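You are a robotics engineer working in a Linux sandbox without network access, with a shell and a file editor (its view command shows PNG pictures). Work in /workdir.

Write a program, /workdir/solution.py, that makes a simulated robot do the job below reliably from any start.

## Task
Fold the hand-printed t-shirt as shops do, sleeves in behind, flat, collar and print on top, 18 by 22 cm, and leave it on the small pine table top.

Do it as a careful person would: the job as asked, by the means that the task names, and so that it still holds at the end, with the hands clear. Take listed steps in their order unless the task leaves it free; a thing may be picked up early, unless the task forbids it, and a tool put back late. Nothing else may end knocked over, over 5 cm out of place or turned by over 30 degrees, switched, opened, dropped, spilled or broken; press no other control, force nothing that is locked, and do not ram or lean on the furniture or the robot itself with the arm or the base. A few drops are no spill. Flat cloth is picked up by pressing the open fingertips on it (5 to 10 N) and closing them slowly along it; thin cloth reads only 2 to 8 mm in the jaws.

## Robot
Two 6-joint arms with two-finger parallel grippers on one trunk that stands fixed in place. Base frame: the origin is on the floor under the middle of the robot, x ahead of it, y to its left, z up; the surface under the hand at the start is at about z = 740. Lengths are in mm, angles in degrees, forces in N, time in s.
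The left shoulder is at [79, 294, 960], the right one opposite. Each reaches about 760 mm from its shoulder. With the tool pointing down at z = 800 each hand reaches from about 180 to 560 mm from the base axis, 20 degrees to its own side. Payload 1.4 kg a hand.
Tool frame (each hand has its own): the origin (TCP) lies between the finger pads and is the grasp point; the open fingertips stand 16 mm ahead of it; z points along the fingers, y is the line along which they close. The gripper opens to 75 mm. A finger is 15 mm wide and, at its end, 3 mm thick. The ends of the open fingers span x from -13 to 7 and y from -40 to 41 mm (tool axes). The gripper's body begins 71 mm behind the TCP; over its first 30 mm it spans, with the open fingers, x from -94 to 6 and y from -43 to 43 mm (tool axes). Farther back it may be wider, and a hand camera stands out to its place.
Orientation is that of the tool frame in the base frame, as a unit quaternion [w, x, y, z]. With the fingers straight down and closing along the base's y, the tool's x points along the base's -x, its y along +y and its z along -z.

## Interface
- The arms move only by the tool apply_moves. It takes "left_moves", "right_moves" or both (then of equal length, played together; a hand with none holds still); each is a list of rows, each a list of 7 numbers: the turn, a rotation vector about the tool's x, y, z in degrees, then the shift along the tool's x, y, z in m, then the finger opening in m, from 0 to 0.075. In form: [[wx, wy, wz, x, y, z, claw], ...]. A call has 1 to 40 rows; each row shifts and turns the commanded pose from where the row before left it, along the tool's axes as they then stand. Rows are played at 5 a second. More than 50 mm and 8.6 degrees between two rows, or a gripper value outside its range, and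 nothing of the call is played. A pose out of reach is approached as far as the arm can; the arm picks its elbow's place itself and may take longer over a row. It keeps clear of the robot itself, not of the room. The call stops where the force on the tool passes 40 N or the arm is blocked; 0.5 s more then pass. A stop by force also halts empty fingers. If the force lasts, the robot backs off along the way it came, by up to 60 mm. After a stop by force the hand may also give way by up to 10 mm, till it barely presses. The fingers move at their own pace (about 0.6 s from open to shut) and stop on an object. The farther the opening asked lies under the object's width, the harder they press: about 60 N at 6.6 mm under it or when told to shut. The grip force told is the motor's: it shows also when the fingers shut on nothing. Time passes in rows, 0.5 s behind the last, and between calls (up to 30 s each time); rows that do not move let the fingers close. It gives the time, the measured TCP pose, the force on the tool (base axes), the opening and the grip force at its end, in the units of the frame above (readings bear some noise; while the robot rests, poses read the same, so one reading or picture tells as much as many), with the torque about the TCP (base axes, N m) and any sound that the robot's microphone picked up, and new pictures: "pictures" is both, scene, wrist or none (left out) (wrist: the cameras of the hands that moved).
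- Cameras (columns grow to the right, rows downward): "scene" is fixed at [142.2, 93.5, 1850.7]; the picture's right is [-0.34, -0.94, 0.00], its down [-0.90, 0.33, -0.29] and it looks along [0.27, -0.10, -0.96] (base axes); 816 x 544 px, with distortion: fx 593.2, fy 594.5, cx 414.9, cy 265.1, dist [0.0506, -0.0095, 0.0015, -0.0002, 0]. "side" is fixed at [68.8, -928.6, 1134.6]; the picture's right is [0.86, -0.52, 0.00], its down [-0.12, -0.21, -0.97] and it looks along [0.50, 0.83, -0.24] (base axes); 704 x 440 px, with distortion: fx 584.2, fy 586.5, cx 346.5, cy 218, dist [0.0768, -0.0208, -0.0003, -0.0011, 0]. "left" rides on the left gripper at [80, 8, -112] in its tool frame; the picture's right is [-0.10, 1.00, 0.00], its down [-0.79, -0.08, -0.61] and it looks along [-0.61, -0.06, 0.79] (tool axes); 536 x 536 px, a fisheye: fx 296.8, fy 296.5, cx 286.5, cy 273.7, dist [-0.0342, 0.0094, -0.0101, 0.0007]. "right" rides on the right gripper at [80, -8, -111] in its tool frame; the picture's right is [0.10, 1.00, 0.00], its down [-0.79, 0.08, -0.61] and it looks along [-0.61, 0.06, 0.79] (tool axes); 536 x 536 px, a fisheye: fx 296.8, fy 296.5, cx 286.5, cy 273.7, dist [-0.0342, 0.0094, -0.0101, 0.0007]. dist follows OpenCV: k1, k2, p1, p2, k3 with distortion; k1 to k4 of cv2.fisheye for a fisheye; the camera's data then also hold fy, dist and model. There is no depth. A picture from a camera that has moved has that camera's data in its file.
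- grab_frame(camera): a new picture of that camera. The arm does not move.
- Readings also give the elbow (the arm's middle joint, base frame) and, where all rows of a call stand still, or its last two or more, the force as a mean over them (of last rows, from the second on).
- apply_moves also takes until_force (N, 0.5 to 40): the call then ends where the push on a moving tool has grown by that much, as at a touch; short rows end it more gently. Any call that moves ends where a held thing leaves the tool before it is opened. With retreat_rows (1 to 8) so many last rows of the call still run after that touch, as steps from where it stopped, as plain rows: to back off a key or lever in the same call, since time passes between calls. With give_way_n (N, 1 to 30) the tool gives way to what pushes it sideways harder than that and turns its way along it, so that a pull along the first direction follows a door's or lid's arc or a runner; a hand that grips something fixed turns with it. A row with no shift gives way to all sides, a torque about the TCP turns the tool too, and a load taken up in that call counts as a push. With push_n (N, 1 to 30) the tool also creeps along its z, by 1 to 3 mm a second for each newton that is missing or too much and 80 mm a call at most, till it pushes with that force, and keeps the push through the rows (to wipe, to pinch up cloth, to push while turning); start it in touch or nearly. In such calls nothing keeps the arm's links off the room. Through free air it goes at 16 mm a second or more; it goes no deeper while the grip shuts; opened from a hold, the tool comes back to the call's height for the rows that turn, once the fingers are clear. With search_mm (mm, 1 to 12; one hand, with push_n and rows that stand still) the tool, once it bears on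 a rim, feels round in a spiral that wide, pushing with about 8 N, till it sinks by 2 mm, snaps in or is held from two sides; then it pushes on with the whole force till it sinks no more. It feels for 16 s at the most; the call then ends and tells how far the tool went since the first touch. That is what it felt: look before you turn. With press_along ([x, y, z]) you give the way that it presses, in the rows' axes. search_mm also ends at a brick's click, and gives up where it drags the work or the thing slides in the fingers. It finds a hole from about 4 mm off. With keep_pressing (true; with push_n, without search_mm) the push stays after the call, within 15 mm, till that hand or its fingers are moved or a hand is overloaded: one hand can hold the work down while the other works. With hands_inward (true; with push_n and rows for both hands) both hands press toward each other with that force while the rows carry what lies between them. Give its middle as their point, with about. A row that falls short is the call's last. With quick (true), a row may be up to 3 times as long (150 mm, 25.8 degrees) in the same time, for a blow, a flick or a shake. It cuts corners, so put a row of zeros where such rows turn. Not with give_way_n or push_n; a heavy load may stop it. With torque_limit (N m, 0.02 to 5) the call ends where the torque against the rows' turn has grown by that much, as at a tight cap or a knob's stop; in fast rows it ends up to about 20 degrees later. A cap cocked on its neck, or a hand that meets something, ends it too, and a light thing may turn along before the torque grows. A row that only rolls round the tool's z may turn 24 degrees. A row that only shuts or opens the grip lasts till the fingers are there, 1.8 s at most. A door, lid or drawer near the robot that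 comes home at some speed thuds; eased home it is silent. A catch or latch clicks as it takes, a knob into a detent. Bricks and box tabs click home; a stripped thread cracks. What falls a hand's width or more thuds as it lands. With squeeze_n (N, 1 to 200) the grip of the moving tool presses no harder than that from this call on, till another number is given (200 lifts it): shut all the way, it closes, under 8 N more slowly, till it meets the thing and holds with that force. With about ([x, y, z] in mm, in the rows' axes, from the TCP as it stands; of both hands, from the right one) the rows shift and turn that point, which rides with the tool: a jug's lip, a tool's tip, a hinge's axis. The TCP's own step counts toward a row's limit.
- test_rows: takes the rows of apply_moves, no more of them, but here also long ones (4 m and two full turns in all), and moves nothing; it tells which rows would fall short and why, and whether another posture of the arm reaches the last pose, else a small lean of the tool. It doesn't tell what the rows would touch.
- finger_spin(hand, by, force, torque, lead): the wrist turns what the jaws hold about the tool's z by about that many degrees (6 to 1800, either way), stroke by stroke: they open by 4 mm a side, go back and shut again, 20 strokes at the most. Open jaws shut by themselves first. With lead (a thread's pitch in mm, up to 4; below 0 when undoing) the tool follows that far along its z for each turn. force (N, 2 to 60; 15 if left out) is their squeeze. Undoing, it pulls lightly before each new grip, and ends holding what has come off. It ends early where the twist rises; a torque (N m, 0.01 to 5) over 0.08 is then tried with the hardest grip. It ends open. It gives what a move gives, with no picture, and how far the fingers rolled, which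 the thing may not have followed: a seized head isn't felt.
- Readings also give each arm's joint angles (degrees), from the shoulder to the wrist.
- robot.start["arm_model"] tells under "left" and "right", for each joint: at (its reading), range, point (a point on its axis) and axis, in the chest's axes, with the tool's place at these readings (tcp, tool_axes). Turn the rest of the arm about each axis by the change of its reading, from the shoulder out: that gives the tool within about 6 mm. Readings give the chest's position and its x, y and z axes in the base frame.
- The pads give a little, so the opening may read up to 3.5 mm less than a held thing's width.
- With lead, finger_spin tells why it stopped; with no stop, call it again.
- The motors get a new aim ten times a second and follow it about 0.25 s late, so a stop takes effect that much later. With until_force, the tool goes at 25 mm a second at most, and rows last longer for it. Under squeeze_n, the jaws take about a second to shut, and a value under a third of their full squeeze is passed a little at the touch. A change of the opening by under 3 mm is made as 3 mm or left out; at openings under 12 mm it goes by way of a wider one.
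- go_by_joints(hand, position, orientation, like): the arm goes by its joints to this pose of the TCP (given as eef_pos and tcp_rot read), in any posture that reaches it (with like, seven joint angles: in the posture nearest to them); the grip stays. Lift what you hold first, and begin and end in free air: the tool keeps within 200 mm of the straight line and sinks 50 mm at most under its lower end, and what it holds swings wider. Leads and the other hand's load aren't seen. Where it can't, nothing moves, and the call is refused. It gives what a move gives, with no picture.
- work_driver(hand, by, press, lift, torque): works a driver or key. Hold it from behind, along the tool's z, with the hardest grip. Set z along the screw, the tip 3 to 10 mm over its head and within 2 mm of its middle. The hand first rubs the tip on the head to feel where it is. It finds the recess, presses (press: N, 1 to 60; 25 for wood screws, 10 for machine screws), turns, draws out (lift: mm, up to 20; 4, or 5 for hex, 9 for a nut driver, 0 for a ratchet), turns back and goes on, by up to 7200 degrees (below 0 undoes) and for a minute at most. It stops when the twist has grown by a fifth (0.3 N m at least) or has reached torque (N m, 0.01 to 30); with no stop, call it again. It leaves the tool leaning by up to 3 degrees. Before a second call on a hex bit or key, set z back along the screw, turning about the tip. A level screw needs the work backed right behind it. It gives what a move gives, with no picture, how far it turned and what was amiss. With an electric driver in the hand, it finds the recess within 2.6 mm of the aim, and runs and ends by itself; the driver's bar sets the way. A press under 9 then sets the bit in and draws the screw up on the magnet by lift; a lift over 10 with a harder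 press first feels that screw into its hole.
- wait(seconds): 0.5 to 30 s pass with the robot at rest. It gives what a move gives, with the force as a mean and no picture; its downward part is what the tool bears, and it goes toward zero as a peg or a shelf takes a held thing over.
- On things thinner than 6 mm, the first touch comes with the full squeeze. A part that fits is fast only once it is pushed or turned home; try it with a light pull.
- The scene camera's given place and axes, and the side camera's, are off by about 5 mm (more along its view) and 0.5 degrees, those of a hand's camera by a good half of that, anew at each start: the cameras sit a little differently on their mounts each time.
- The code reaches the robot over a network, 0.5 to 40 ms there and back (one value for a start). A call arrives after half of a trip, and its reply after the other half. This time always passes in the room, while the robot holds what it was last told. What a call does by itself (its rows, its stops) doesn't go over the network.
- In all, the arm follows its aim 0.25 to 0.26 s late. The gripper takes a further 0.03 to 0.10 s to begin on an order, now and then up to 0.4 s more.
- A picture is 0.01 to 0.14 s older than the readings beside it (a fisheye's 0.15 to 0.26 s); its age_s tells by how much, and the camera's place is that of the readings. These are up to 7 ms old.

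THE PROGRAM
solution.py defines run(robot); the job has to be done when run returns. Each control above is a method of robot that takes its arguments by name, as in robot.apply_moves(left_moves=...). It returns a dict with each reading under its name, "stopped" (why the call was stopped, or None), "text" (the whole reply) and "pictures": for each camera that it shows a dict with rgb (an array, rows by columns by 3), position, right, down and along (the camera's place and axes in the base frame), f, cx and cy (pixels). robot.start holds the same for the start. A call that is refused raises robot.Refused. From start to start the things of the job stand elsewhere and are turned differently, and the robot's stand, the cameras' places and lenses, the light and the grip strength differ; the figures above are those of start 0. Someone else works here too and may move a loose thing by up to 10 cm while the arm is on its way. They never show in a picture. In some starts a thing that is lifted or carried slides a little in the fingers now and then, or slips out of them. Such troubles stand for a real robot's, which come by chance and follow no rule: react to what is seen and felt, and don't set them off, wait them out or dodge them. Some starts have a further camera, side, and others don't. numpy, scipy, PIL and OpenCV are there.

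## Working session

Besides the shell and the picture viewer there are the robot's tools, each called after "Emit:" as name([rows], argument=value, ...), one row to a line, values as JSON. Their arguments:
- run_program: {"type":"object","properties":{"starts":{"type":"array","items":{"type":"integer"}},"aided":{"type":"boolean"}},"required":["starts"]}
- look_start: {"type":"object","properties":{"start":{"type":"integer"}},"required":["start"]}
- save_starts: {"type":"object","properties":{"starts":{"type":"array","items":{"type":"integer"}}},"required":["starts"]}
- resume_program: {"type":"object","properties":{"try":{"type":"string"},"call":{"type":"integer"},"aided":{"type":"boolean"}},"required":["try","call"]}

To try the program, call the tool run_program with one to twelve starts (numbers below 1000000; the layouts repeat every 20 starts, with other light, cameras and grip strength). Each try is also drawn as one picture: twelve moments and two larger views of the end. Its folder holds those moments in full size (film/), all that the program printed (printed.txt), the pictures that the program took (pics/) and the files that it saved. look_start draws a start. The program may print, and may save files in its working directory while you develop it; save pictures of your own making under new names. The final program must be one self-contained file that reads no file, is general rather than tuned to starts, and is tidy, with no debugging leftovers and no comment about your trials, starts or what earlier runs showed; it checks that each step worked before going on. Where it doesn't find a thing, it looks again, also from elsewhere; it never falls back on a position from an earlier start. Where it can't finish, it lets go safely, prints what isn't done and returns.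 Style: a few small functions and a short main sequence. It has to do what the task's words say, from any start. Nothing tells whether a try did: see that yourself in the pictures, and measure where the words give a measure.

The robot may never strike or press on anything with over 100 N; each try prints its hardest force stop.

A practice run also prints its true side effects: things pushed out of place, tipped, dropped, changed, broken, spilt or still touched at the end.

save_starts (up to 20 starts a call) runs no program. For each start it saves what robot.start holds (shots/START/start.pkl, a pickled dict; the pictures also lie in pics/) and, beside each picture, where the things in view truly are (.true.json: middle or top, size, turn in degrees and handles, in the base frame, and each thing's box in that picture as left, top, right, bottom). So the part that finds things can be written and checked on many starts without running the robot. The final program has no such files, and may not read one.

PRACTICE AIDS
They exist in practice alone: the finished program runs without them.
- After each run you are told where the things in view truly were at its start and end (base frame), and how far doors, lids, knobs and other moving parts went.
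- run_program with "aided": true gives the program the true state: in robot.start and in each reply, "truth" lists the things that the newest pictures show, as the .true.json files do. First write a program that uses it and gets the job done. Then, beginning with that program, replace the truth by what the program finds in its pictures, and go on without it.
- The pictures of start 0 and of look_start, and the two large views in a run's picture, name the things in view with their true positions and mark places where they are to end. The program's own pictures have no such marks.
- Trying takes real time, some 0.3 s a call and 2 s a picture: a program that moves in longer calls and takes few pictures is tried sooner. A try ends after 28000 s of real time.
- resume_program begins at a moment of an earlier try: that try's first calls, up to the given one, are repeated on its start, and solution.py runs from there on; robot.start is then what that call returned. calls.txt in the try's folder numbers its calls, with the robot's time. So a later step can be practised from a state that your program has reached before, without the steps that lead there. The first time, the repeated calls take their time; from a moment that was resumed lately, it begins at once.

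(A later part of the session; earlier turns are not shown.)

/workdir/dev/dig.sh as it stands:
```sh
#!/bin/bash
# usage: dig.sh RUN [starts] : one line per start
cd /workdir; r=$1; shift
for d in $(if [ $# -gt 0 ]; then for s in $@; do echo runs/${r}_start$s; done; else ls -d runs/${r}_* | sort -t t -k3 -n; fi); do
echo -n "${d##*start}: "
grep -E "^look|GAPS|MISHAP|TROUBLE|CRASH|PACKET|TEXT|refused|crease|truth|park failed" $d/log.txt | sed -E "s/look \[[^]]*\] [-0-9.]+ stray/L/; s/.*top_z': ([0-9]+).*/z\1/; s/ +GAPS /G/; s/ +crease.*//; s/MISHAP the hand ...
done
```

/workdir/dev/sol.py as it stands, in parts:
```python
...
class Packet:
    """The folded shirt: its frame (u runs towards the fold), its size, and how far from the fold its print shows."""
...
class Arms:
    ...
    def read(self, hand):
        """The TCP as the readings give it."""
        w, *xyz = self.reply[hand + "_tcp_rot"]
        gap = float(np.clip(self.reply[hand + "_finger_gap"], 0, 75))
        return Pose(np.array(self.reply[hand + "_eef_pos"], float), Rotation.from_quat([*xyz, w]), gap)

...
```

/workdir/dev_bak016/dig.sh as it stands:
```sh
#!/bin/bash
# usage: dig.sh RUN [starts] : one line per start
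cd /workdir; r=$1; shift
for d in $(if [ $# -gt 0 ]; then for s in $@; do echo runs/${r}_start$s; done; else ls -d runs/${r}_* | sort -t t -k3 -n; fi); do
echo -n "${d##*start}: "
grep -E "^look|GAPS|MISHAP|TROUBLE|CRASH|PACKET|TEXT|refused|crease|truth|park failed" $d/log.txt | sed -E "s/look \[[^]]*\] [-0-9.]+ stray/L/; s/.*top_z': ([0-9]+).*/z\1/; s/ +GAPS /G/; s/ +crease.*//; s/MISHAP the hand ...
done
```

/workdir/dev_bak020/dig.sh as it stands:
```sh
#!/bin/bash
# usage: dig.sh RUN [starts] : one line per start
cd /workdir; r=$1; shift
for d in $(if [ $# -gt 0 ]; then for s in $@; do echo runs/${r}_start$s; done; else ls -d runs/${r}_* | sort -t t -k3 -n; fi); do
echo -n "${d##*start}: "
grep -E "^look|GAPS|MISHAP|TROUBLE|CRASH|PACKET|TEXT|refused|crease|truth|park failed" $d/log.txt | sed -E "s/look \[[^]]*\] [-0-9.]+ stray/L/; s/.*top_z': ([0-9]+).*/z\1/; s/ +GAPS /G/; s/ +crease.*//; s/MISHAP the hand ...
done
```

Emit:
run_program(starts=[38,28,30,33,20,37,21,29,22,35,34,39], aided=true)

```text
start 38: the program ran to its end; ended at 224 s after 193 calls; force stops 0; side effects: none; picture: runs/021_start38/film.png
truly, at the start (base frame, mm): small pine table top top [470.0, -39.0, 740.0], turned -90.0 degrees; hand-printed t-shirt middle [475.0, -94.0, 742.0], its own corners (two of the hem, then the upper outer ends) [[250.0, -269.0, 742.0], [237.0, 63.0, 742.0], [580.0, 163.0, 743.0], [600.0, -341.0, 743.0]], the middle of its top edge [678.0, -86.0, 742.0], 100% lying open
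truly, at the end (base frame, mm): small pine table top top [470.0, -39.0, 740.0], turned -90.0 degrees; hand-printed t-shirt middle [398.0, -22.0, 755.0], its own corners (two of the hem, then the upper outer ends) [[502.0, 36.0, 758.0], [510.0, -9.0, 758.0], [409.0, -57.0, 756.0], [414.0, -72.0, 754.0]], the middle of its top edge [487.0, 13.0, 750.0], 26% lying open; red boat layer middle [295.0, -550.0, 791.0], turned -90.0 degrees; green dune layer middle [338.0, -549.0, 791.0], turned -90.0 degrees; yellow sky layer middle [379.0, -550.0, 791.0], turned -90.0 degrees; blue wave layer middle [421.0, -550.0, 791.0], turned -90.0 degrees; layer stand middle [400.0, -550.0, 751.0], turned -90.0 degrees; white window layer middle [461.0, -549.0, 791.0], turned -90.0 degrees; purple cliff layer middle [505.0, -549.0, 791.0], turned -90.0 degrees; tunnel card plinth middle [375.0, -739.0, 750.0], turned -90.0 degrees
The folded shirt measures 183 by 218 mm.

start 28: the program ran to its end; ended at 226 s after 194 calls; force stops 0; side effects: none; picture: runs/021_start28/film.png
truly, at the start (base frame, mm): small pine table top top [570.0, -139.0, 740.0], turned -90.0 degrees; hand-printed t-shirt middle [557.0, -195.0, 742.0], its own corners (two of the hem, then the upper outer ends) [[336.0, -375.0, 742.0], [316.0, -43.0, 742.0], [656.0, 64.0, 743.0], [687.0, -439.0, 743.0]], the middle of its top edge [760.0, -182.0, 742.0], 100% lying open; red boat layer middle [395.0, -650.0, 791.0], turned -90.0 degrees; green dune layer middle [438.0, -649.0, 791.0], turned -90.0 degrees; yellow sky layer middle [479.0, -650.0, 791.0], turned -90.0 degrees; blue wave layer middle [521.0, -650.0, 791.0], turned -90.0 degrees
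truly, at the end (base frame, mm): small pine table top top [570.0, -139.0, 740.0], turned -90.0 degrees; hand-printed t-shirt middle [420.0, -26.0, 753.0], its own corners (two of the hem, then the upper outer ends) [[497.0, 35.0, 757.0], [522.0, -13.0, 752.0], [435.0, 12.0, 752.0], [451.0, -69.0, 758.0]], the middle of its top edge [511.0, 33.0, 754.0], 26% lying open; red boat layer middle [395.0, -650.0, 791.0], turned -90.0 degrees; green dune layer middle [438.0, -649.0, 791.0], turned -90.0 degrees; yellow sky layer middle [479.0, -650.0, 791.0], turned -90.0 degrees; blue wave layer middle [521.0, -650.0, 791.0], turned -90.0 degrees; layer stand middle [500.0, -650.0, 751.0], turned -90.0 degrees; white window layer middle [561.0, -649.0, 791.0], turned -90.0 degrees
The folded shirt measures 188 by 224 mm.

start 30: the program ran to its end; ended at 230 s after 192 calls; force stops 0; side effects: none; picture: runs/021_start30/film.png
truly, at the start (base frame, mm): small pine table top top [470.0, -89.0, 740.0], turned -90.0 degrees; hand-printed t-shirt middle [493.0, -71.0, 742.0], its own corners (two of the hem, then the upper outer ends) [[270.0, -248.0, 742.0], [254.0, 85.0, 742.0], [596.0, 187.0, 743.0], [620.0, -317.0, 743.0]], the middle of its top edge [696.0, -61.0, 742.0], 100% lying open
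truly, at the end (base frame, mm): small pine table top top [470.0, -89.0, 740.0], turned -90.0 degrees; hand-printed t-shirt middle [422.0, -16.0, 754.0], its own corners (two of the hem, then the upper outer ends) [[520.0, 45.0, 757.0], [529.0, 4.0, 753.0], [455.0, -39.0, 752.0], [443.0, -60.0, 757.0]], the middle of its top edge [502.0, 34.0, 758.0], 26% lying open; red boat layer middle [295.0, -599.0, 791.0], turned -90.0 degrees; green dune layer middle [339.0, -599.0, 791.0], turned -90.0 degrees; yellow sky layer middle [379.0, -599.0, 791.0], turned -90.0 degrees; blue wave layer middle [421.0, -599.0, 791.0], turned -90.0 degrees; layer stand middle [400.0, -599.0, 751.0], turned -90.0 degrees; white window layer middle [461.0, -599.0, 791.0], turned -90.0 degrees; purple cliff layer middle [505.0, -599.0, 791.0], turned -90.0 degrees; tunnel card plinth middle [375.0, -789.0, 750.0], turned -90.0 degrees
The folded shirt measures 184 by 220 mm.

start 33: the program ran to its end; ended at 222 s after 189 calls; force stops 0; side effects: none; picture: runs/021_start33/film.png
truly, at the start (base frame, mm): small pine table top top [470.0, -89.0, 740.0], turned -90.0 degrees; hand-printed t-shirt middle [496.0, -114.0, 742.0], its own corners (two of the hem, then the upper outer ends) [[301.0, -322.0, 742.0], [237.0, 5.0, 742.0], [560.0, 156.0, 743.0], [657.0, -339.0, 743.0]], the middle of its top edge [695.0, -74.0, 742.0], 100% lying open
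truly, at the end (base frame, mm): small pine table top top [470.0, -89.0, 740.0], turned -90.0 degrees; hand-printed t-shirt middle [424.0, -6.0, 753.0], its own corners (two of the hem, then the upper outer ends) [[516.0, 28.0, 754.0], [520.0, -5.0, 750.0], [468.0, 18.0, 745.0], [445.0, -56.0, 753.0]], the middle of its top edge [518.0, 27.0, 757.0], 26% lying open; red boat layer middle [295.0, -600.0, 791.0], turned -90.0 degrees; green dune layer middle [338.0, -599.0, 791.0], turned -90.0 degrees; yellow sky layer middle [379.0, -600.0, 791.0], turned -90.0 degrees; blue wave layer middle [421.0, -600.0, 791.0], turned -90.0 degrees; layer stand middle [400.0, -600.0, 751.0], turned -90.0 degrees; white window layer middle [461.0, -599.0, 791.0], turned -90.0 degrees; purple cliff layer middle [505.0, -599.0, 791.0], turned -90.0 degrees; tunnel card plinth middle [375.0, -789.0, 750.0], turned -90.0 degrees
The folded shirt measures 190 by 218 mm.

start 20: the program ran to its end; ended at 254 s after 223 calls; force stops 0; side effects: none; picture: runs/021_start20/film.png
truly, at the start (base frame, mm): small pine table top top [520.0, -39.0, 740.0], turned -90.0 degrees; hand-printed t-shirt middle [479.0, -14.0, 742.0], its own corners (two of the hem, then the upper outer ends) [[226.0, -145.0, 742.0], [274.0, 184.0, 742.0], [629.0, 219.0, 743.0], [556.0, -280.0, 743.0]], the middle of its top edge [680.0, -43.0, 742.0], 100% lying open
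truly, at the end (base frame, mm): small pine table top top [520.0, -39.0, 740.0], turned -90.0 degrees; hand-printed t-shirt middle [462.0, 11.0, 749.0], its own corners (two of the hem, then the upper outer ends) [[674.0, 98.0, 758.0], [661.0, 71.0, 753.0], [337.0, 43.0, 761.0], [384.0, -27.0, 754.0]], the middle of its top edge [272.0, -42.0, 742.0], 45% lying open; red boat layer middle [345.0, -550.0, 791.0], turned -90.0 degrees; green dune layer middle [388.0, -549.0, 791.0], turned -90.0 degrees; yellow sky layer middle [429.0, -550.0, 791.0], turned -90.0 degrees; blue wave layer middle [471.0, -550.0, 791.0], turned -90.0 degrees; layer stand middle [450.0, -550.0, 751.0], turned -90.0 degrees; white window layer middle [511.0, -549.0, 791.0], turned -90.0 degrees; tunnel card plinth middle [425.0, -739.0, 750.0], turned -90.0 degrees; purple cliff layer middle [555.0, -549.0, 791.0], turned -90.0 degrees
Trying again: a hand did not catch the cloth.
Trying again: a hand did not catch the cloth.
In the scene camera's picture, the print is not on top.
In the scene camera's picture, the print is not on top.
In the left camera's picture, the print is not on top.
In the right camera's picture, the print is not on top.
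Not done: the shirt was not found as it should lie.

start 37: the program ran to its end; ended at 230 s after 190 calls; force stops 0; side effects: none; picture: runs/021_start37/film.png
truly, at the start (base frame, mm): small pine table top top [520.0, -89.0, 740.0], turned -90.0 degrees; hand-printed t-shirt middle [515.0, -79.0, 742.0], its own corners (two of the hem, then the upper outer ends) [[336.0, -301.0, 742.0], [247.0, 20.0, 742.0], [559.0, 194.0, 743.0], [693.0, -292.0, 743.0]], the middle of its top edge [710.0, -25.0, 742.0], 100% lying open
truly, at the end (base frame, mm): small pine table top top [520.0, -89.0, 740.0], turned -90.0 degrees; hand-printed t-shirt middle [432.0, 4.0, 753.0], its own corners (two of the hem, then the upper outer ends) [[524.0, 49.0, 755.0], [555.0, -26.0, 750.0], [459.0, 57.0, 753.0], [436.0, -18.0, 753.0]], the middle of its top edge [522.0, 34.0, 747.0], 27% lying open; red boat layer middle [345.0, -600.0, 791.0], turned -90.0 degrees; green dune layer middle [388.0, -599.0, 791.0], turned -90.0 degrees; yellow sky layer middle [429.0, -600.0, 791.0], turned -90.0 degrees; blue wave layer middle [471.0, -600.0, 791.0], turned -90.0 degrees; layer stand middle [450.0, -600.0, 751.0], turned -90.0 degrees; white window layer middle [511.0, -599.0, 791.0], turned -90.0 degrees; purple cliff layer middle [555.0, -599.0, 791.0], turned -90.0 degrees; tunnel card plinth middle [425.0, -789.0, 750.0], turned -90.0 degrees
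The folded shirt measures 191 by 219 mm.

start 21: the program ran to its end; ended at 226 s after 194 calls; force stops 0; side effects: none; picture: runs/021_start21/film.png
truly, at the start (base frame, mm): small pine table top top [470.0, -139.0, 740.0], turned -90.0 degrees; hand-printed t-shirt middle [438.0, -157.0, 742.0], its own corners (two of the hem, then the upper outer ends) [[210.0, -327.0, 742.0], [204.0, 6.0, 742.0], [549.0, 97.0, 742.0], [557.0, -407.0, 742.0]], the middle of its top edge [641.0, -153.0, 742.0], 100% lying open
truly, at the end (base frame, mm): small pine table top top [470.0, -139.0, 740.0], turned -90.0 degrees; hand-printed t-shirt middle [428.0, 0.0, 753.0], its own corners (two of the hem, then the upper outer ends) [[511.0, 61.0, 750.0], [532.0, 20.0, 758.0], [471.0, -3.0, 757.0], [460.0, -38.0, 755.0]], the middle of its top edge [525.0, 37.0, 751.0], 26% lying open; red boat layer middle [295.0, -650.0, 791.0], turned -90.0 degrees; green dune layer middle [338.0, -649.0, 791.0], turned -90.0 degrees; yellow sky layer middle [379.0, -650.0, 791.0], turned -90.0 degrees; blue wave layer middle [421.0, -650.0, 791.0], turned -90.0 degrees; layer stand middle [400.0, -650.0, 751.0], turned -90.0 degrees; white window layer middle [461.0, -649.0, 791.0], turned -90.0 degrees; purple cliff layer middle [505.0, -649.0, 791.0], turned -90.0 degrees; tunnel card plinth middle [375.0, -839.0, 750.0], turned -90.0 degrees
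The folded shirt measures 189 by 221 mm.

start 29: the program ran to its end; ended at 224 s after 191 calls; force stops 0; side effects: none; picture: runs/021_start29/film.png
truly, at the start (base frame, mm): small pine table top top [420.0, -39.0, 740.0], turned -90.0 degrees; hand-printed t-shirt middle [437.0, -2.0, 742.0], its own corners (two of the hem, then the upper outer ends) [[195.0, -152.0, 742.0], [218.0, 180.0, 742.0], [569.0, 242.0, 743.0], [534.0, -262.0, 743.0]], the middle of its top edge [639.0, -16.0, 742.0], 100% lying open
truly, at the end (base frame, mm): small pine table top top [420.0, -39.0, 740.0], turned -90.0 degrees; hand-printed t-shirt middle [437.0, -20.0, 753.0], its own corners (two of the hem, then the upper outer ends) [[518.0, 45.0, 756.0], [534.0, 3.0, 756.0], [477.0, 18.0, 745.0], [479.0, -63.0, 756.0]], the middle of its top edge [519.0, 36.0, 751.0], 26% lying open; red boat layer middle [245.0, -549.0, 791.0], turned -90.0 degrees; green dune layer middle [289.0, -549.0, 791.0], turned -90.0 degrees; yellow sky layer middle [329.0, -549.0, 791.0], turned -90.0 degrees; blue wave layer middle [371.0, -549.0, 791.0], turned -90.0 degrees; layer stand middle [350.0, -549.0, 751.0], turned -90.0 degrees; white window layer middle [411.0, -549.0, 791.0], turned -90.0 degrees; purple cliff layer middle [455.0, -549.0, 791.0], turned -90.0 degrees; tunnel card plinth middle [325.0, -739.0, 750.0], turned -90.0 degrees
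The folded shirt measures 196 by 221 mm.

start 22: the program ran to its end; ended at 229 s after 191 calls; force stops 0; side effects: none; picture: runs/021_start22/film.png
truly, at the start (base frame, mm): small pine table top top [570.0, -189.0, 740.0], turned -90.0 degrees; hand-printed t-shirt middle [563.0, -212.0, 742.0], its own corners (two of the hem, then the upper outer ends) [[349.0, -401.0, 742.0], [316.0, -69.0, 742.0], [653.0, 50.0, 743.0], [702.0, -452.0, 743.0]], the middle of its top edge [765.0, -193.0, 742.0], 100% lying open
truly, at the end (base frame, mm): small pine table top top [570.0, -189.0, 740.0], turned -90.0 degrees; hand-printed t-shirt middle [520.0, 26.0, 754.0], its own corners (two of the hem, then the upper outer ends) [[606.0, 9.0, 755.0], [610.0, -3.0, 754.0], [559.0, 55.0, 750.0], [528.0, -30.0, 760.0]], the middle of its top edge [620.0, 10.0, 754.0], 24% lying open; red boat layer middle [395.0, -700.0, 791.0], turned -90.0 degrees; green dune layer middle [438.0, -699.0, 791.0], turned -90.0 degrees; yellow sky layer middle [479.0, -700.0, 791.0], turned -90.0 degrees; blue wave layer middle [521.0, -700.0, 791.0], turned -90.0 degrees; layer stand middle [500.0, -700.0, 751.0], turned -90.0 degrees
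The folded shirt measures 182 by 217 mm.

start 35: the program ran to its end; ended at 230 s after 194 calls; force stops 0; side effects: none; picture: runs/021_start35/film.png
truly, at the start (base frame, mm): small pine table top top [470.0, 11.0, 740.0], turned -90.0 degrees; hand-printed t-shirt middle [478.0, 11.0, 742.0], its own corners (two of the hem, then the upper outer ends) [[304.0, -215.0, 742.0], [208.0, 104.0, 742.0], [516.0, 286.0, 743.0], [660.0, -198.0, 743.0]], the middle of its top edge [672.0, 69.0, 742.0], 100% lying open
truly, at the end (base frame, mm): small pine table top top [470.0, 11.0, 740.0], turned -90.0 degrees; hand-printed t-shirt middle [414.0, 8.0, 754.0], its own corners (two of the hem, then the upper outer ends) [[515.0, 60.0, 757.0], [523.0, 17.0, 757.0], [431.0, 31.0, 755.0], [427.0, -42.0, 755.0]], the middle of its top edge [508.0, 18.0, 754.0], 25% lying open; red boat layer middle [295.0, -499.0, 791.0], turned -90.0 degrees; green dune layer middle [339.0, -499.0, 791.0], turned -90.0 degrees; yellow sky layer middle [379.0, -499.0, 791.0], turned -90.0 degrees; blue wave layer middle [421.0, -499.0, 791.0], turned -90.0 degrees; layer stand middle [400.0, -499.0, 751.0], turned -90.0 degrees; white window layer middle [461.0, -499.0, 791.0], turned -90.0 degrees; tunnel card plinth middle [375.0, -689.0, 750.0], turned -90.0 degrees; purple cliff layer middle [505.0, -499.0, 791.0], turned -90.0 degrees
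The folded shirt measures 181 by 215 mm.

start 34: the program ran to its end; ended at 236 s after 200 calls; force stops 1, the hardest at 40 N; side effects: none; picture: runs/021_start34/film.png
truly, at the start (base frame, mm): small pine table top top [470.0, -39.0, 740.0], turned -90.0 degrees; hand-printed t-shirt middle [475.0, -9.0, 742.0], its own corners (two of the hem, then the upper outer ends) [[295.0, -231.0, 742.0], [208.0, 91.0, 742.0], [519.0, 264.0, 743.0], [652.0, -223.0, 743.0]], the middle of its top edge [671.0, 44.0, 742.0], 100% lying open
truly, at the end (base frame, mm): small pine table top top [470.0, -39.0, 740.0], turned -90.0 degrees; hand-printed t-shirt middle [503.0, 11.0, 754.0], its own corners (two of the hem, then the upper outer ends) [[590.0, 49.0, 756.0], [592.0, 2.0, 753.0], [538.0, 57.0, 760.0], [507.0, -47.0, 757.0]], the middle of its top edge [608.0, 25.0, 746.0], 25% lying open; red boat layer middle [295.0, -550.0, 791.0], turned -90.0 degrees; green dune layer middle [338.0, -549.0, 791.0], turned -90.0 degrees; yellow sky layer middle [379.0, -550.0, 791.0], turned -90.0 degrees; blue wave layer middle [421.0, -550.0, 791.0], turned -90.0 degrees; layer stand middle [400.0, -550.0, 751.0], turned -90.0 degrees; white window layer middle [461.0, -549.0, 791.0], turned -90.0 degrees; purple cliff layer middle [505.0, -549.0, 791.0], turned -90.0 degrees; tunnel card plinth middle [375.0, -739.0, 750.0], turned -90.0 degrees
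Trying again: stopped in row 2 (right hand): the force on the tool passed its limit at 40 N (the readings are from after the stop); the commanded pose is now the measured one.
The folded shirt measures 186 by 224 mm.

start 39: the program ran to its end; ended at 228 s after 192 calls; force stops 0; side effects: none; picture: runs/021_start39/film.png
truly, at the start (base frame, mm): small pine table top top [420.0, -139.0, 740.0], turned -90.0 degrees; hand-printed t-shirt middle [440.0, -186.0, 742.0], its own corners (two of the hem, then the upper outer ends) [[171.0, -282.0, 742.0], [263.0, 38.0, 742.0], [620.0, 25.0, 743.0], [481.0, -460.0, 743.0]], the middle of its top edge [635.0, -242.0, 742.0], 100% lying open
truly, at the end (base frame, mm): small pine table top top [420.0, -139.0, 740.0], turned -90.0 degrees; hand-printed t-shirt middle [425.0, 3.0, 753.0], its own corners (two of the hem, then the upper outer ends) [[522.0, 60.0, 751.0], [522.0, 25.0, 757.0], [465.0, 7.0, 755.0], [439.0, -32.0, 759.0]], the middle of its top edge [523.0, 31.0, 760.0], 25% lying open; red boat layer middle [245.0, -650.0, 791.0], turned -90.0 degrees; green dune layer middle [288.0, -649.0, 791.0], turned -90.0 degrees; yellow sky layer middle [329.0, -650.0, 791.0], turned -90.0 degrees; blue wave layer middle [371.0, -650.0, 791.0], turned -90.0 degrees; layer stand middle [350.0, -650.0, 751.0], turned -90.0 degrees; white window layer middle [411.0, -649.0, 791.0], turned -90.0 degrees; purple cliff layer middle [455.0, -649.0, 791.0], turned -90.0 degrees; tunnel card plinth middle [325.0, -839.0, 750.0], turned -90.0 degrees
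The folded shirt measures 182 by 221 mm.
```

```bash
cd /workdir; bash dev/dig.sh 021 | sed -E 's/stopped in row[^)]*\): the force[^)]*\); the commanded pose is now the measured one/FORCE/'; python3 dev/t8.py 021 2>&1 | tail -3; cp dev/a.png dev/b.png; grep -n -B12 "MISHAP" runs/021_start34/log.txt | cut -c1-200; grep -A400 "heading\|shoulders" runs/021_start20/log.txt | grep -E "shoulders|miss|GAPS|MISHAP|look|hem|calib"
```

```text
20: L 4.1  G[4 2.4]  L 12 [84 86 81 74 73] L 8 [89 86 79 73 72] G[2 2.6]  L 9 [157 162 155 145 127] short L 20 [158 163 157 146 130] short G[1 0.0] MISHAP a hand did not catch the cloth park failed left None time: 177.3 park failed right None time: 177.3 L 18 [158 163 157 146 131] G[0 2.9] MISHAP a hand did not catch the cloth park failed left None time: 198.0 park failed right None time: 198.0 L 19 [159 165 159 146 128] G[12 11.8] short TROUBLE the shirt was not found as it should lie z783 

21: L 6.9  G[3 2.8]  L 4 [86 92 92 91 90] L 2 [89 91 91 90 90] G[4 2.8]  L 5 [172 178 178 175 167] short L 11 [176 179 179 174 163] G[3 4.0] PACKET 185 224 140.3 z776 PACKET 185 223 140.4 z776 PACKET 189 220 139.3 z774 

22: L 3.4  G[3 2.4]  L 8 [70 81 88 85 84] L 2 [78 86 89 89 89] G[2 2.6]  L 6 [158 175 176 169 162] short L 12 [161 173 177 169 158] G[4 3.4] PACKET 182 217 129.6 z805 PACKET 184 212 128.9 z785 PACKET 182 217 131.8 z785 

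28: L 4.0  G[3 2.4]  L 4 [78 81 81 80 79] L 2 [79 80 80 80 80] G[3 3.0]  L 4 [172 178 179 177 172] short L 18 [176 180 180 175 172] G[3 2.7] PACKET 187 209 88.6 z814 PACKET 189 222 139.7 z777 PACKET 188 223 141.8 z776 

29: L 5.2  G[3 2.8]  L 4 [82 84 84 84 83] L 3 [86 83 83 83 84] G[4 2.8]  L 5 [172 175 177 176 174] L 16 [180 179 177 177 169] G[3 3.8] PACKET 193 224 135.9 z782 PACKET 193 225 137.0 z781 PACKET 196 220 137.7 z774 

30: L 5.5  G[4 3.0]  L 4 [79 87 88 85 83] L 2 [84 85 85 84 84] G[2 2.2]  L 4 [167 180 180 177 174] short L 16 [170 176 179 177 170] G[4 2.6] PACKET 193 227 125.7 z789 PACKET 191 218 124.1 z789 PACKET 183 220 125.2 z787 

33: L 6.5  G[3 2.8]  L 3 [74 81 82 80 80] L 2 [80 82 81 81 81] G[3 2.8]  L 7 [163 177 182 184 181] L 11 [170 180 183 184 178] G[2 3.7] PACKET 191 220 121.6 z816 PACKET 193 217 129.6 z789 PACKET 190 218 130.5 z784 

34: L 5.2  MISHAP FORCE L 4.9  G[3 2.3]  L 11 [60 71 80 80 78] L 6 [69 79 83 82 82] G[1 2.7]  L 12 [149 174 182 181 176] short L 10 [156 177 185 180 170] G[3 3.5] PACKET 191 221 130.4 z815 PACKET 190 222 136.1 z788 PACKET 186 224 141.5 z784 

35: L 4.2  G[4 2.3]  L 4 [89 89 86 86 85] L 2 [88 87 84 84 85] G[4 3.0]  L 11 [176 172 164 155 147] L 14 [178 175 166 158 145] G[3 4.3] PACKET 181 217 133.6 z786 PACKET 181 218 135.1 z786 PACKET 181 215 134.0 z783 

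37: L 6.7  G[5 2.4]  L 5 [73 81 87 86 84] L 3 [80 84 86 86 86] G[2 3.0]  L 6 [169 178 176 167 159] short L 10 [178 178 178 169 155] G[2 3.9] PACKET 187 221 133.7 z785 PACKET 187 220 133.9 z782 PACKET 190 218 134.7 z780 

38: L 4.3  G[3 2.5]  L 4 [83 88 88 86 83] L 4 [87 86 86 85 84] G[3 2.9]  L 5 [170 173 171 167 162] L 14 [176 171 173 168 157] G[4 2.5] PACKET 183 219 120.1 z790 PACKET 183 219 121.7 z789 PACKET 182 218 122.8 z787 

39: L 4.5  G[3 2.3]  L 5 [93 94 92 92 91] L 3 [93 90 89 88 89] G[4 2.7]  L 4 [171 175 178 176 172] L 9 [173 173 178 175 168] G[2 3.6] PACKET 183 217 132.3 z819 PACKET 182 219 133.5 z780 PACKET 182 220 134.7 z778 

  File "/workdir/dev/sol.py", line 335, in __init__
    raise Trouble("the print is not on top")
sol.Trouble: the print is not on top
49-[15] t=33.3 real=318 {} stop=None
50-      l tip [254.3  90.5 840.8] off [-2.3  3.6  0.8] [-0.2  0.2  0.5] F [-0.6, 1.0, -0.3] gap 30.0
51-      r tip [ 290.4 -232.1  840.5] off [-1.7 -1.7  0.5] [ 0.2 -0.2 -0.1] F [-0.9, -0.7, 0.6] gap 40.2
52-[16] t=34.8 real=322 {'pictures': 'wrist'} stop=None
53-      l tip [258.1  84.  774. ] off [ 1.5 -2.9  4. ] [-0.7 -0.3  0.4] F [-0.7, -0.3, 0.3] gap 30.0
54-      r tip [ 294.1 -230.9  771.9] off [ 2.  -0.5  1.9] [ 0.2 -0.7 -0.2] F [0.0, 0.7, 0.6] gap 40.2
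55-bare 0.0
56-calibrate left [-12.2   2.1  -2.6  -1.3   0.2  -2.7] 217
57-calibrate right [-10.4  -0.2   9.4  -1.3   3.2  -0.2] 257
58-[17] t=36.4 real=336 {} stop=stopped in row 2 (right hand): the force on the tool passed its limit at 40 N (the readings are from after the stop); the commanded pose is now the measured one
59-      l tip [255.2  88.9 747.1] off [ 0.1 -0.9 11.1] [-0.1  0.2  0.7] F [-0.6, -1.0, -0.7] gap 30.0
60-      r tip [ 296.7 -224.1  753.7] off [ 6.6  5.9 15.6] [ 1.  -0.8  0.1] F [2.2, -0.8, 1.6] gap 40.2
61:MISHAP stopped in row 2 (right hand): the force on the tool passed its limit at 40 N (the readings are from after the stop); the commanded pose is now the measured one
   shoulders -167.2 -160.5 113.8
calibrate left [ -3.2   2.9 -14.4   1.3   2.1   1. ] 165
calibrate right [ -3.8  -9.3 -13.6  -3.2   4.4   1.3] 113
calibrate left [ -3.3   0.3 -15.1   1.6   2.4   0.8] 124
   miss left [-1.3  5.3 -7.1] stretch 306.9 tilt 15.5
calibrate right [ -4.4  -6.8 -14.2  -3.7   4.3   1.4] 89
   miss right [ -1.4 -15.3  -8. ] stretch 281.7 tilt 14.5
   GAPS [1.7, 0.0]
MISHAP a hand did not catch the cloth
look [678.1  81.2] -161.1 stray 18.6 [158, 163, 157, 146, 131]
   shoulders -167.2 -160.8 116.6
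calibrate left [ -1.2   5.4 -12.    1.9   2.4   0.7] 168
calibrate right [ -1.9 -10.6 -11.8  -4.2   4.2   1.2] 108
calibrate left [ -0.2   4.4 -13.    2.3   2.6   0.4] 128
   miss left [-0.3  2.6 -1.3] stretch 289.9 tilt 19.2
calibrate right [ -1.8  -9.  -12.2  -4.4   4.    1.5] 85
   miss right [-0.7 -5.9 -3.2] stretch 265.8 tilt 18.2
   GAPS [0.0, 2.9]
MISHAP a hand did not catch the cloth
look [673.4  73.6] -162.9 stray 19.3 [159, 165, 159, 146, 128]
   shoulders -166.2 -163.1 120.0
calibrate left [ -2.3   4.5 -10.7   2.5   2.9   0.9] 171
calibrate right [  3.6 -11.5 -14.2  -4.2   3.3   1.8] 132
calibrate left [ -3.3   2.2 -13.5   3.1   2.5   0.4] 118
   miss left [-1.9 -3.1 -5.4] stretch 283.6 tilt 19.9
calibrate right [  4.  -10.5 -15.8  -4.3   2.9   2.2] 93
   miss right [ 5.1  0.4 -5.8] stretch 268.8 tilt 19.7
   GAPS [12.7, 11.8]
   hemfit [162.1   0.    0. ] [97.3  0.1 -0.2] 276
   hem [580.6  43.7] -163.2
```

View /workdir/dev/a.png

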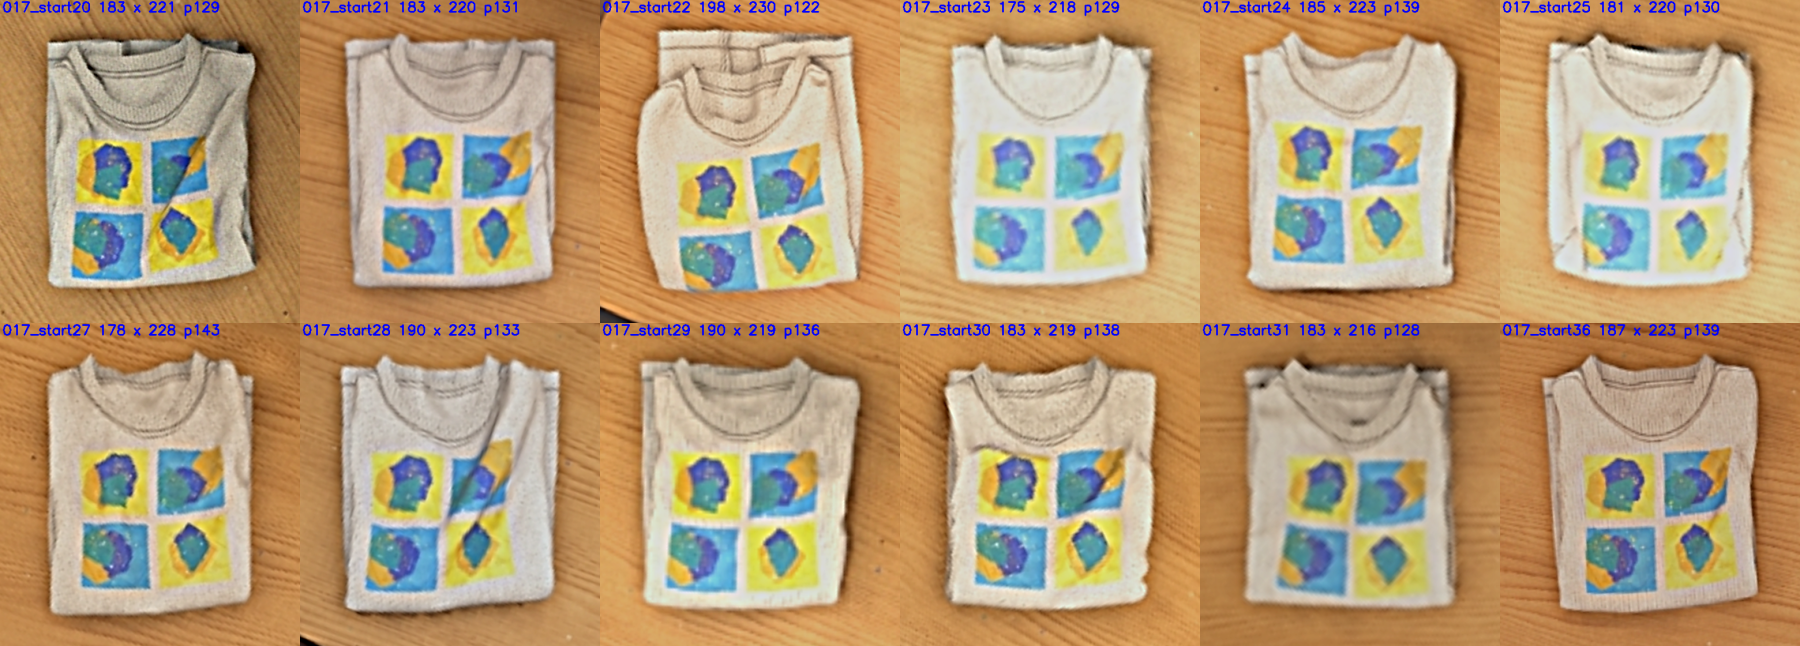

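```bash
cd /workdir; cat dev/t8.py; cat dev/t16.py; for a in 021_start20 021_start35 020_start21 020_start30 020_start20 021_start21 021_start34; do echo $a; grep -E "sweepz|miss|crease|^look" runs/$a/log.txt | head -36 | tr -s ' ' | sed 's/sweepz//; s/stretch.*//' | tr -d '\n' | sed 's/look/\nlook/g' | cut -c1-330; echo; done
```

```text
import sys; sys.path.insert(0,'/workdir/dev')
import glob, json, cv2, numpy as np, pickle
from mont import mont
from sol import *
def cam(f):
    c=json.load(open(f[:-4]+'.json')); c={k:(np.array(v) if isinstance(v,list) else v) for k,v in c.items()}; c['rgb']=cv2.imread(f)[...,::-1].copy(); return c
ims=[]
args=sys.argv[1:]; idx=-1
if args[0].lstrip('-').isdigit() and args[0][0]=='-': idx=int(args.pop(0))
if len(args)==1 and '_' not in args[0]: args=sorted([d.split('/')[-1] for d in glob.glob(f'/workdir/runs/{args[0]}_*')],key=lambda d:int(d.split('start')[1]))
for d in args:
    fs=sorted(glob.glob(f'/workdir/runs/{d}/pics/*_scene.png'))
    table=Sight(cam(fs[1]),743).table()[0]
    try: s=Sight(cam(fs[idx]),743,table)
    except Trouble: continue
    P=Packet(s); F=Frame(P.frame.world([P.length/2,0]),P.frame.heading+180)
    uv=np.moveaxis(np.mgrid[140:-140:-0.5,130:-130:-0.5],0,-1); p=(F.world(uv)-GRID_ORIGIN).astype(np.float32)
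    im=cv2.remap(s.rgb[...,::-1].copy(),p[...,1],p[...,0],cv2.INTER_CUBIC)
    g=cv2.GaussianBlur(im,(0,0),10); im=cv2.addWeighted(im,1.8,g,-0.95,0)
    t='%s %.0f x %.0f p%.0f'%(d,P.width,P.length,P.print_reach); print(t,end='; ')
    cv2.putText(im,t,(4,20),0,0.8,(255,0,0),2); ims.append(im)
mont(ims,'/workdir/dev/a.png',6 if len(ims)>10 else 5,300)
import sys,glob,re; sys.path.insert(0,'/workdir/dev')
from mont import mont
import cv2
run=sys.argv[1]; S=sys.argv[2].split(','); ims=[]
for tag,i in (('1',0),('2',-1)):
  for s in S:
    d=f'/workdir/runs/{run}_start{s}'
    fs=sorted(glob.glob(d+f'/view_{tag}_*.png')); im=cv2.imread(fs[i])[20:(280 if tag=='1' else 500),185:395]; g=cv2.GaussianBlur(im,(0,0),7); im=cv2.addWeighted(im,2.4,g,-1.55,0)
    cv2.putText(im,s,(3,15),0,0.6,(255,0,0),2); ims.append(im)
mont(ims,'/workdir/dev/a.png',len(S),min(210,1900//len(S)))
021_start20

look [382.6 159.6] -68.2 stray 4.1  miss left [ 1.1 -0.1 -1.8]  miss right [-2.6 3.8 1.7]  crease [93. 96.] pushed [7.8 9.6]  [22.1 27.1]  [11. 14.4]  [10.3 12.3]  [12. 15.2]  [13.9 15.3]  [24.5]  [15.]  [13.3]  [14.5]  [16.6]
look [361.4 147.9] -64.5 stray 12.0 [84, 86, 81, 74, 73]
look [327.8 113.8] -92.5 stray 8.3 [89, 86, 79, 73, 72] miss left [ 2.6 -1.3 -3.2]  miss right [ 2.2 0.3 -1.6]  crease [79.4 94. ] pushed [11.5 12.8]  [21.8 30.2]  [11.2 18.8]  [ 5.4 14.2]  [10.1 18.3]  [12.6 18.7]  [28.6]  [18.6]  [13.1]  [20.6]  [20.7]
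look [335. 112.3] -99.1 stray 9.4 [157, 162, 155, 145, 127]
look [678.2 80.2] -161.2 stray 20.8 [158, 163, 157, 146, 130] miss left [-1.3 5.3 -7.1]  miss right [ -1.4 -15.3 -8. ] 
look [678.1 81.2] -161.1 stray 18.6 [158, 163, 157, 146, 131] miss left [-0.3 2.6 -1.3]  miss right [-0.7 -5.9 -3.2] 

021_start35

look [389.2 157. ] -67.8 stray 4.2  miss left [ 2.1 -0.8 -2.1]  miss right [0.7 0.1 3.8]  crease [93. 96.] pushed [5.8 5.6]  [21.3 27.4]  [11.8 15.2]  [ 9.2 12.7]  [12.6 15.7]  [11.5 16. ]  [26.7]  [14.1]  [13.4]  [16.3]  [15.5]
look [376.2 152.4] -66.4 stray 4.0 [89, 89, 86, 86, 85]
look [326.6 109.9] -91.5 stray 2.7 [88, 87, 84, 84, 85] miss left [ 0.2 -3.2 -7.4]  miss right [ 0.9 -1. 1.6]  crease [80.2 90. ] pushed [12.7 12.4]  [21.8 29. ]  [11.7 19.4]  [ 5.2 13.8]  [ 8.9 19.1]  [12.4 19.3]  [29.5]  [18.3]  [14.3]  [19.2]  [19.9]
look [336.7 108.9] -96.1 stray 11.0 [176, 172, 164, 155, 147]
look [690.2 63.1] -168.5 stray 14.2 [178, 175, 166, 158, 145] miss left [-1.2 -6.8 -2.9]  miss right [0.5 0.7 1.3]   [42.2 41.7]  [32.5 33. ]  [31.9 32.7]

020_start21

look [373.7 74. ] -67.9 stray 6.7  miss left [ 0.6 -0.4 -3.8]  miss right [ 0.1 -0.9 0.7]  crease [93. 96.] pushed [8.2 6.7]  [20.3 26.6]  [11.4 14.6]  [11.3 13.2]  [12.4 15.8]  [11.9 15.9]  [25.9]  [13.9]  [13.7]  [15.1]  [16.3]
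look [360.7 73.6] -67.8 stray 7.6 [72, 83, 88, 85, 84]
look [330.5 108.4] -91.8 stray 3.0 [81, 85, 87, 85, 86] miss left [-2.6 -3.9 -8.6]  miss right [ 1.1 -0.3 -2.3]  crease [87.4 88.1] pushed [11.9 11.2]  [21.5 28.7]  [12.4 19.3]  [ 5. 14.3]  [ 8.7 19. ]  [12. 18.9]  [28.3]  [19.2]  [14.4]  [19.5]  [19.6]
look [335.6 102.2] -99.5 stray 11.1 [175, 174, 167, 155, 146]
look [689. 64.6] -167.8 stray 16.4 [175, 175, 168, 159, 148] miss left [-1.1 -2.8 -2.8]  miss right [ 2. -1.1 -2.5]   [42. 42.2]  [33.3 33.3]  [31.3 32. ]

020_start30

look [394.9 141.4] -67.7 stray 5.3  miss left [ 0.1 0.6 -0.5]  miss right [-0.3 -2.1 2.9]  crease [93. 96.] pushed [7.2 8. ]  [23.8 26. ]  [11.6 14.1]  [10.5 15.3]  [12. 15.]  [12.4 15.3]  [26.2]  [16.2]  [11.7]  [17.1]  [17.8]
look [384.3 136.4] -67.8 stray 5.3 [78, 84, 82, 77, 75]
look [329.9 109.4] -91.4 stray 2.6 [82, 83, 81, 80, 79] miss left [ 1.9 -2. -5.8]  miss right [ 2.8 2.2 -0.5]  crease [87.7 94. ] pushed [11.1 12.3]  [24. 29.9]  [11.5 18.3]  [ 5.5 13.6]  [ 7.8 18.9]  [12.6 18.7]  [30.3]  [19.]  [11.9]  [18.7]  [20.2]
look [342.3 105.2] -94.9 stray 7.9 [174, 174, 170, 161, 152]
look [668.8 81.7] -160.9 stray 16.8 [174, 173, 171, 163, 149] miss left [ 1.8 -3. -2.3]  miss right [ 0.2 1.4 -4. ]   [42.2 41.9]  [32.3 31.4]  [32.7 32.1]

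020_start20

look [383.4 160. ] -68.3 stray 4.6  miss left [ 1.5 -0.1 -2.4]  miss right [-2.6 3.7 2.8]  crease [93. 96.] pushed [7.5 8.9]  [20.5 26.3]  [11.3 14.4]  [10. 13.2]  [13. 15.1]  [12.6 13.7]  [24.3]  [15.]  [12.8]  [15.]  [17.1]
look [372. 153.6] -68.4 stray 4.5 [82, 87, 85, 84, 82]
look [328.4 113.1] -92.0 stray 3.2 [85, 85, 84, 83, 83] miss left [-0. -2.1 -5.4]  miss right [ 1.9 -2. 0.5]  crease [84.5 91.4] pushed [13.9 10.9]  [21.7 30.6]  [11.9 18.5]  [ 5.3 14. ]  [ 8.6 17.8]  [12.8 19.2]  [28.3]  [19.]  [13.1]  [20.2]  [20.7]
look [336.9 117.1] -91.5 stray 4.4 [166, 173, 174, 174, 169]
look [672.6 86.1] -161.5 stray 17.8 [171, 174, 177, 174, 165] miss left [ 3.7 -1.2 -3.9]  miss right [ 0.8 -0.1 -2.6]   [41.6 43.4]  [32.2 32.9]  [31.4 31.6]

021_start21

look [370.9 73.8] -67.3 stray 6.9  miss left [ 0.4 -0.3 -3.3]  miss right [ 0.1 -0.5 0.2]  crease [93. 96.] pushed [8.4 7.3]  [18.6 25.8]  [10.1 15.2]  [13. 13.1]  [13.3 15.6]  [10.9 15.8]  [24.]  [15.1]  [12.9]  [15.5]  [16.2]
look [360.3 72.8] -67.4 stray 4.1 [86, 92, 92, 91, 90]
look [328.2 107.5] -91.8 stray 2.3 [89, 91, 91, 90, 90] miss left [-1.3 -4.7 -8.8]  miss right [ 1.7 -0.2 -2.4]  crease [78.6 83.8] pushed [11.2 13.6]  [22.1 29.3]  [12.7 19.3]  [ 5.2 14.4]  [ 8.5 18.5]  [11.8 19.1]  [29.5]  [18.4]  [14.2]  [19.8]  [19.6]
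look [322.3 107.3] -89.1 stray 5.8 [172, 178, 178, 175, 167]
look [677.9 75.1] -165.1 stray 11.9 [176, 179, 179, 174, 163] miss left [-0.2 -2.3 -0.2]  miss right [-4.4 -0.6 -5.6]   [42.9 42.9]  [31.3 32.7]  [31.6 32.2]

021_start34

look [384.7 168.5] -68.9 stray 5.2 
look [384.5 168.1] -68.9 stray 4.9  miss left [ 1.4 -2.7 1. ]  miss right [ 1.6 1.3 13. ]  crease [93. 96.] pushed [5.2 6.3]  [19. 27.4]  [11.4 16.1]  [12.7 14.7]  [12. 15.5]  [11.9 13.7]  [25.7]  [14.2]  [12.7]  [12.6]  [17.7]
look [380.8 166. ] -70.0 stray 11.7 [60, 71, 80, 80, 78]
look [330.4 114.9] -91.8 stray 6.7 [69, 79, 83, 82, 82] miss left [ 1.3 -1.2 -2.5]  miss right [ 4.3 -1.1 9.5]  crease [88. 91.9] pushed [10.4 8.8]  [21.2 29.3]  [11.2 19.7]  [ 4.8 12.3]  [10.4 19. ]  [12. 18.5]  [27.9]  [20.3]  [13.9]  [17.1]  [19.7]
look [333.1 117.7] -89.7 stray 12.8 [149, 174, 182, 181, 176]
look [694.2 87.2] -163.9 stray 10.2 [156, 177, 185, 180, 170] miss left [ 0.4 -1.7 0.6]  miss right [0.6 1.1 4. ]   [43.3 42.2]  [33. 32.4]
```

```bash
cd /workdir; python3 - <<'E'
p='dev/t8.py'; s=open(p).read()
s=s.replace("""    except Trouble: continue
    P=Packet(s); F""","""    except Trouble: continue
    try: P=Packet(s)
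    except Trouble: continue
    F""")
open(p,'w').write(s)
E
python3 dev/t8.py 021; cp dev/a.png dev/b.png; python3 dev/t16.py 021 20,35,34,37,38,21,29,30; ls runs/021_start20/pics | grep png | tr '\n' ' '
```

```text
021_start21 189 x 221 p140; 021_start22 182 x 217 p132; 021_start28 188 x 223 p142; 021_start29 196 x 221 p138; 021_start30 184 x 220 p125; 021_start33 191 x 218 p130; 021_start34 186 x 225 p141; 021_start35 181 x 215 p134; 021_start37 191 x 219 p135; 021_start38 183 x 218 p123; 021_start39 183 x 221 p135; 000_left.png 000_right.png 000_scene.png 000_side.png 004_scene.png 006_left.png 006_right.png 008_scene.png 026_scene.png 028_left.png 028_right.png 030_scene.png 033_left.png 033_right.png 036_left.png 037_right.png 043_left.png 044_right.png 053_left.png 054_right.png 065_left.png 066_right.png 072_scene.png 074_left.png 074_right.png 076_scene.png 090_scene.png 092_left.png 092_right.png 094_scene.png 098_left.png 098_right.png 101_left.png 102_right.png 108_left.png 109_right.png 118_left.png 119_right.png 129_left.png 130_right.png 136_scene.png 138_left.png 138_right.png 139_scene.png 158_scene.png 160_left.png 160_right.png 161_scene.png 167_left.png 167_right.png 170_left.png 171_right.png 172_left.png 173_right.png 182_scene.png 184_left.png 184_right.png 185_scene.png 188_left.png 188_right.png 190_left.png 191_right.png 192_left.png 193_right.png 203_scene.png 205_left.png 205_right.png 206_scene.png 210_left.png 210_right.png 212_left.png 213_right.png 215_side.png 216_scene.png 219_side.png 222_side.png 227_scene.png 231_scene.png 236_left.png 241_right.png 243_side.png 244_scene.png 
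```

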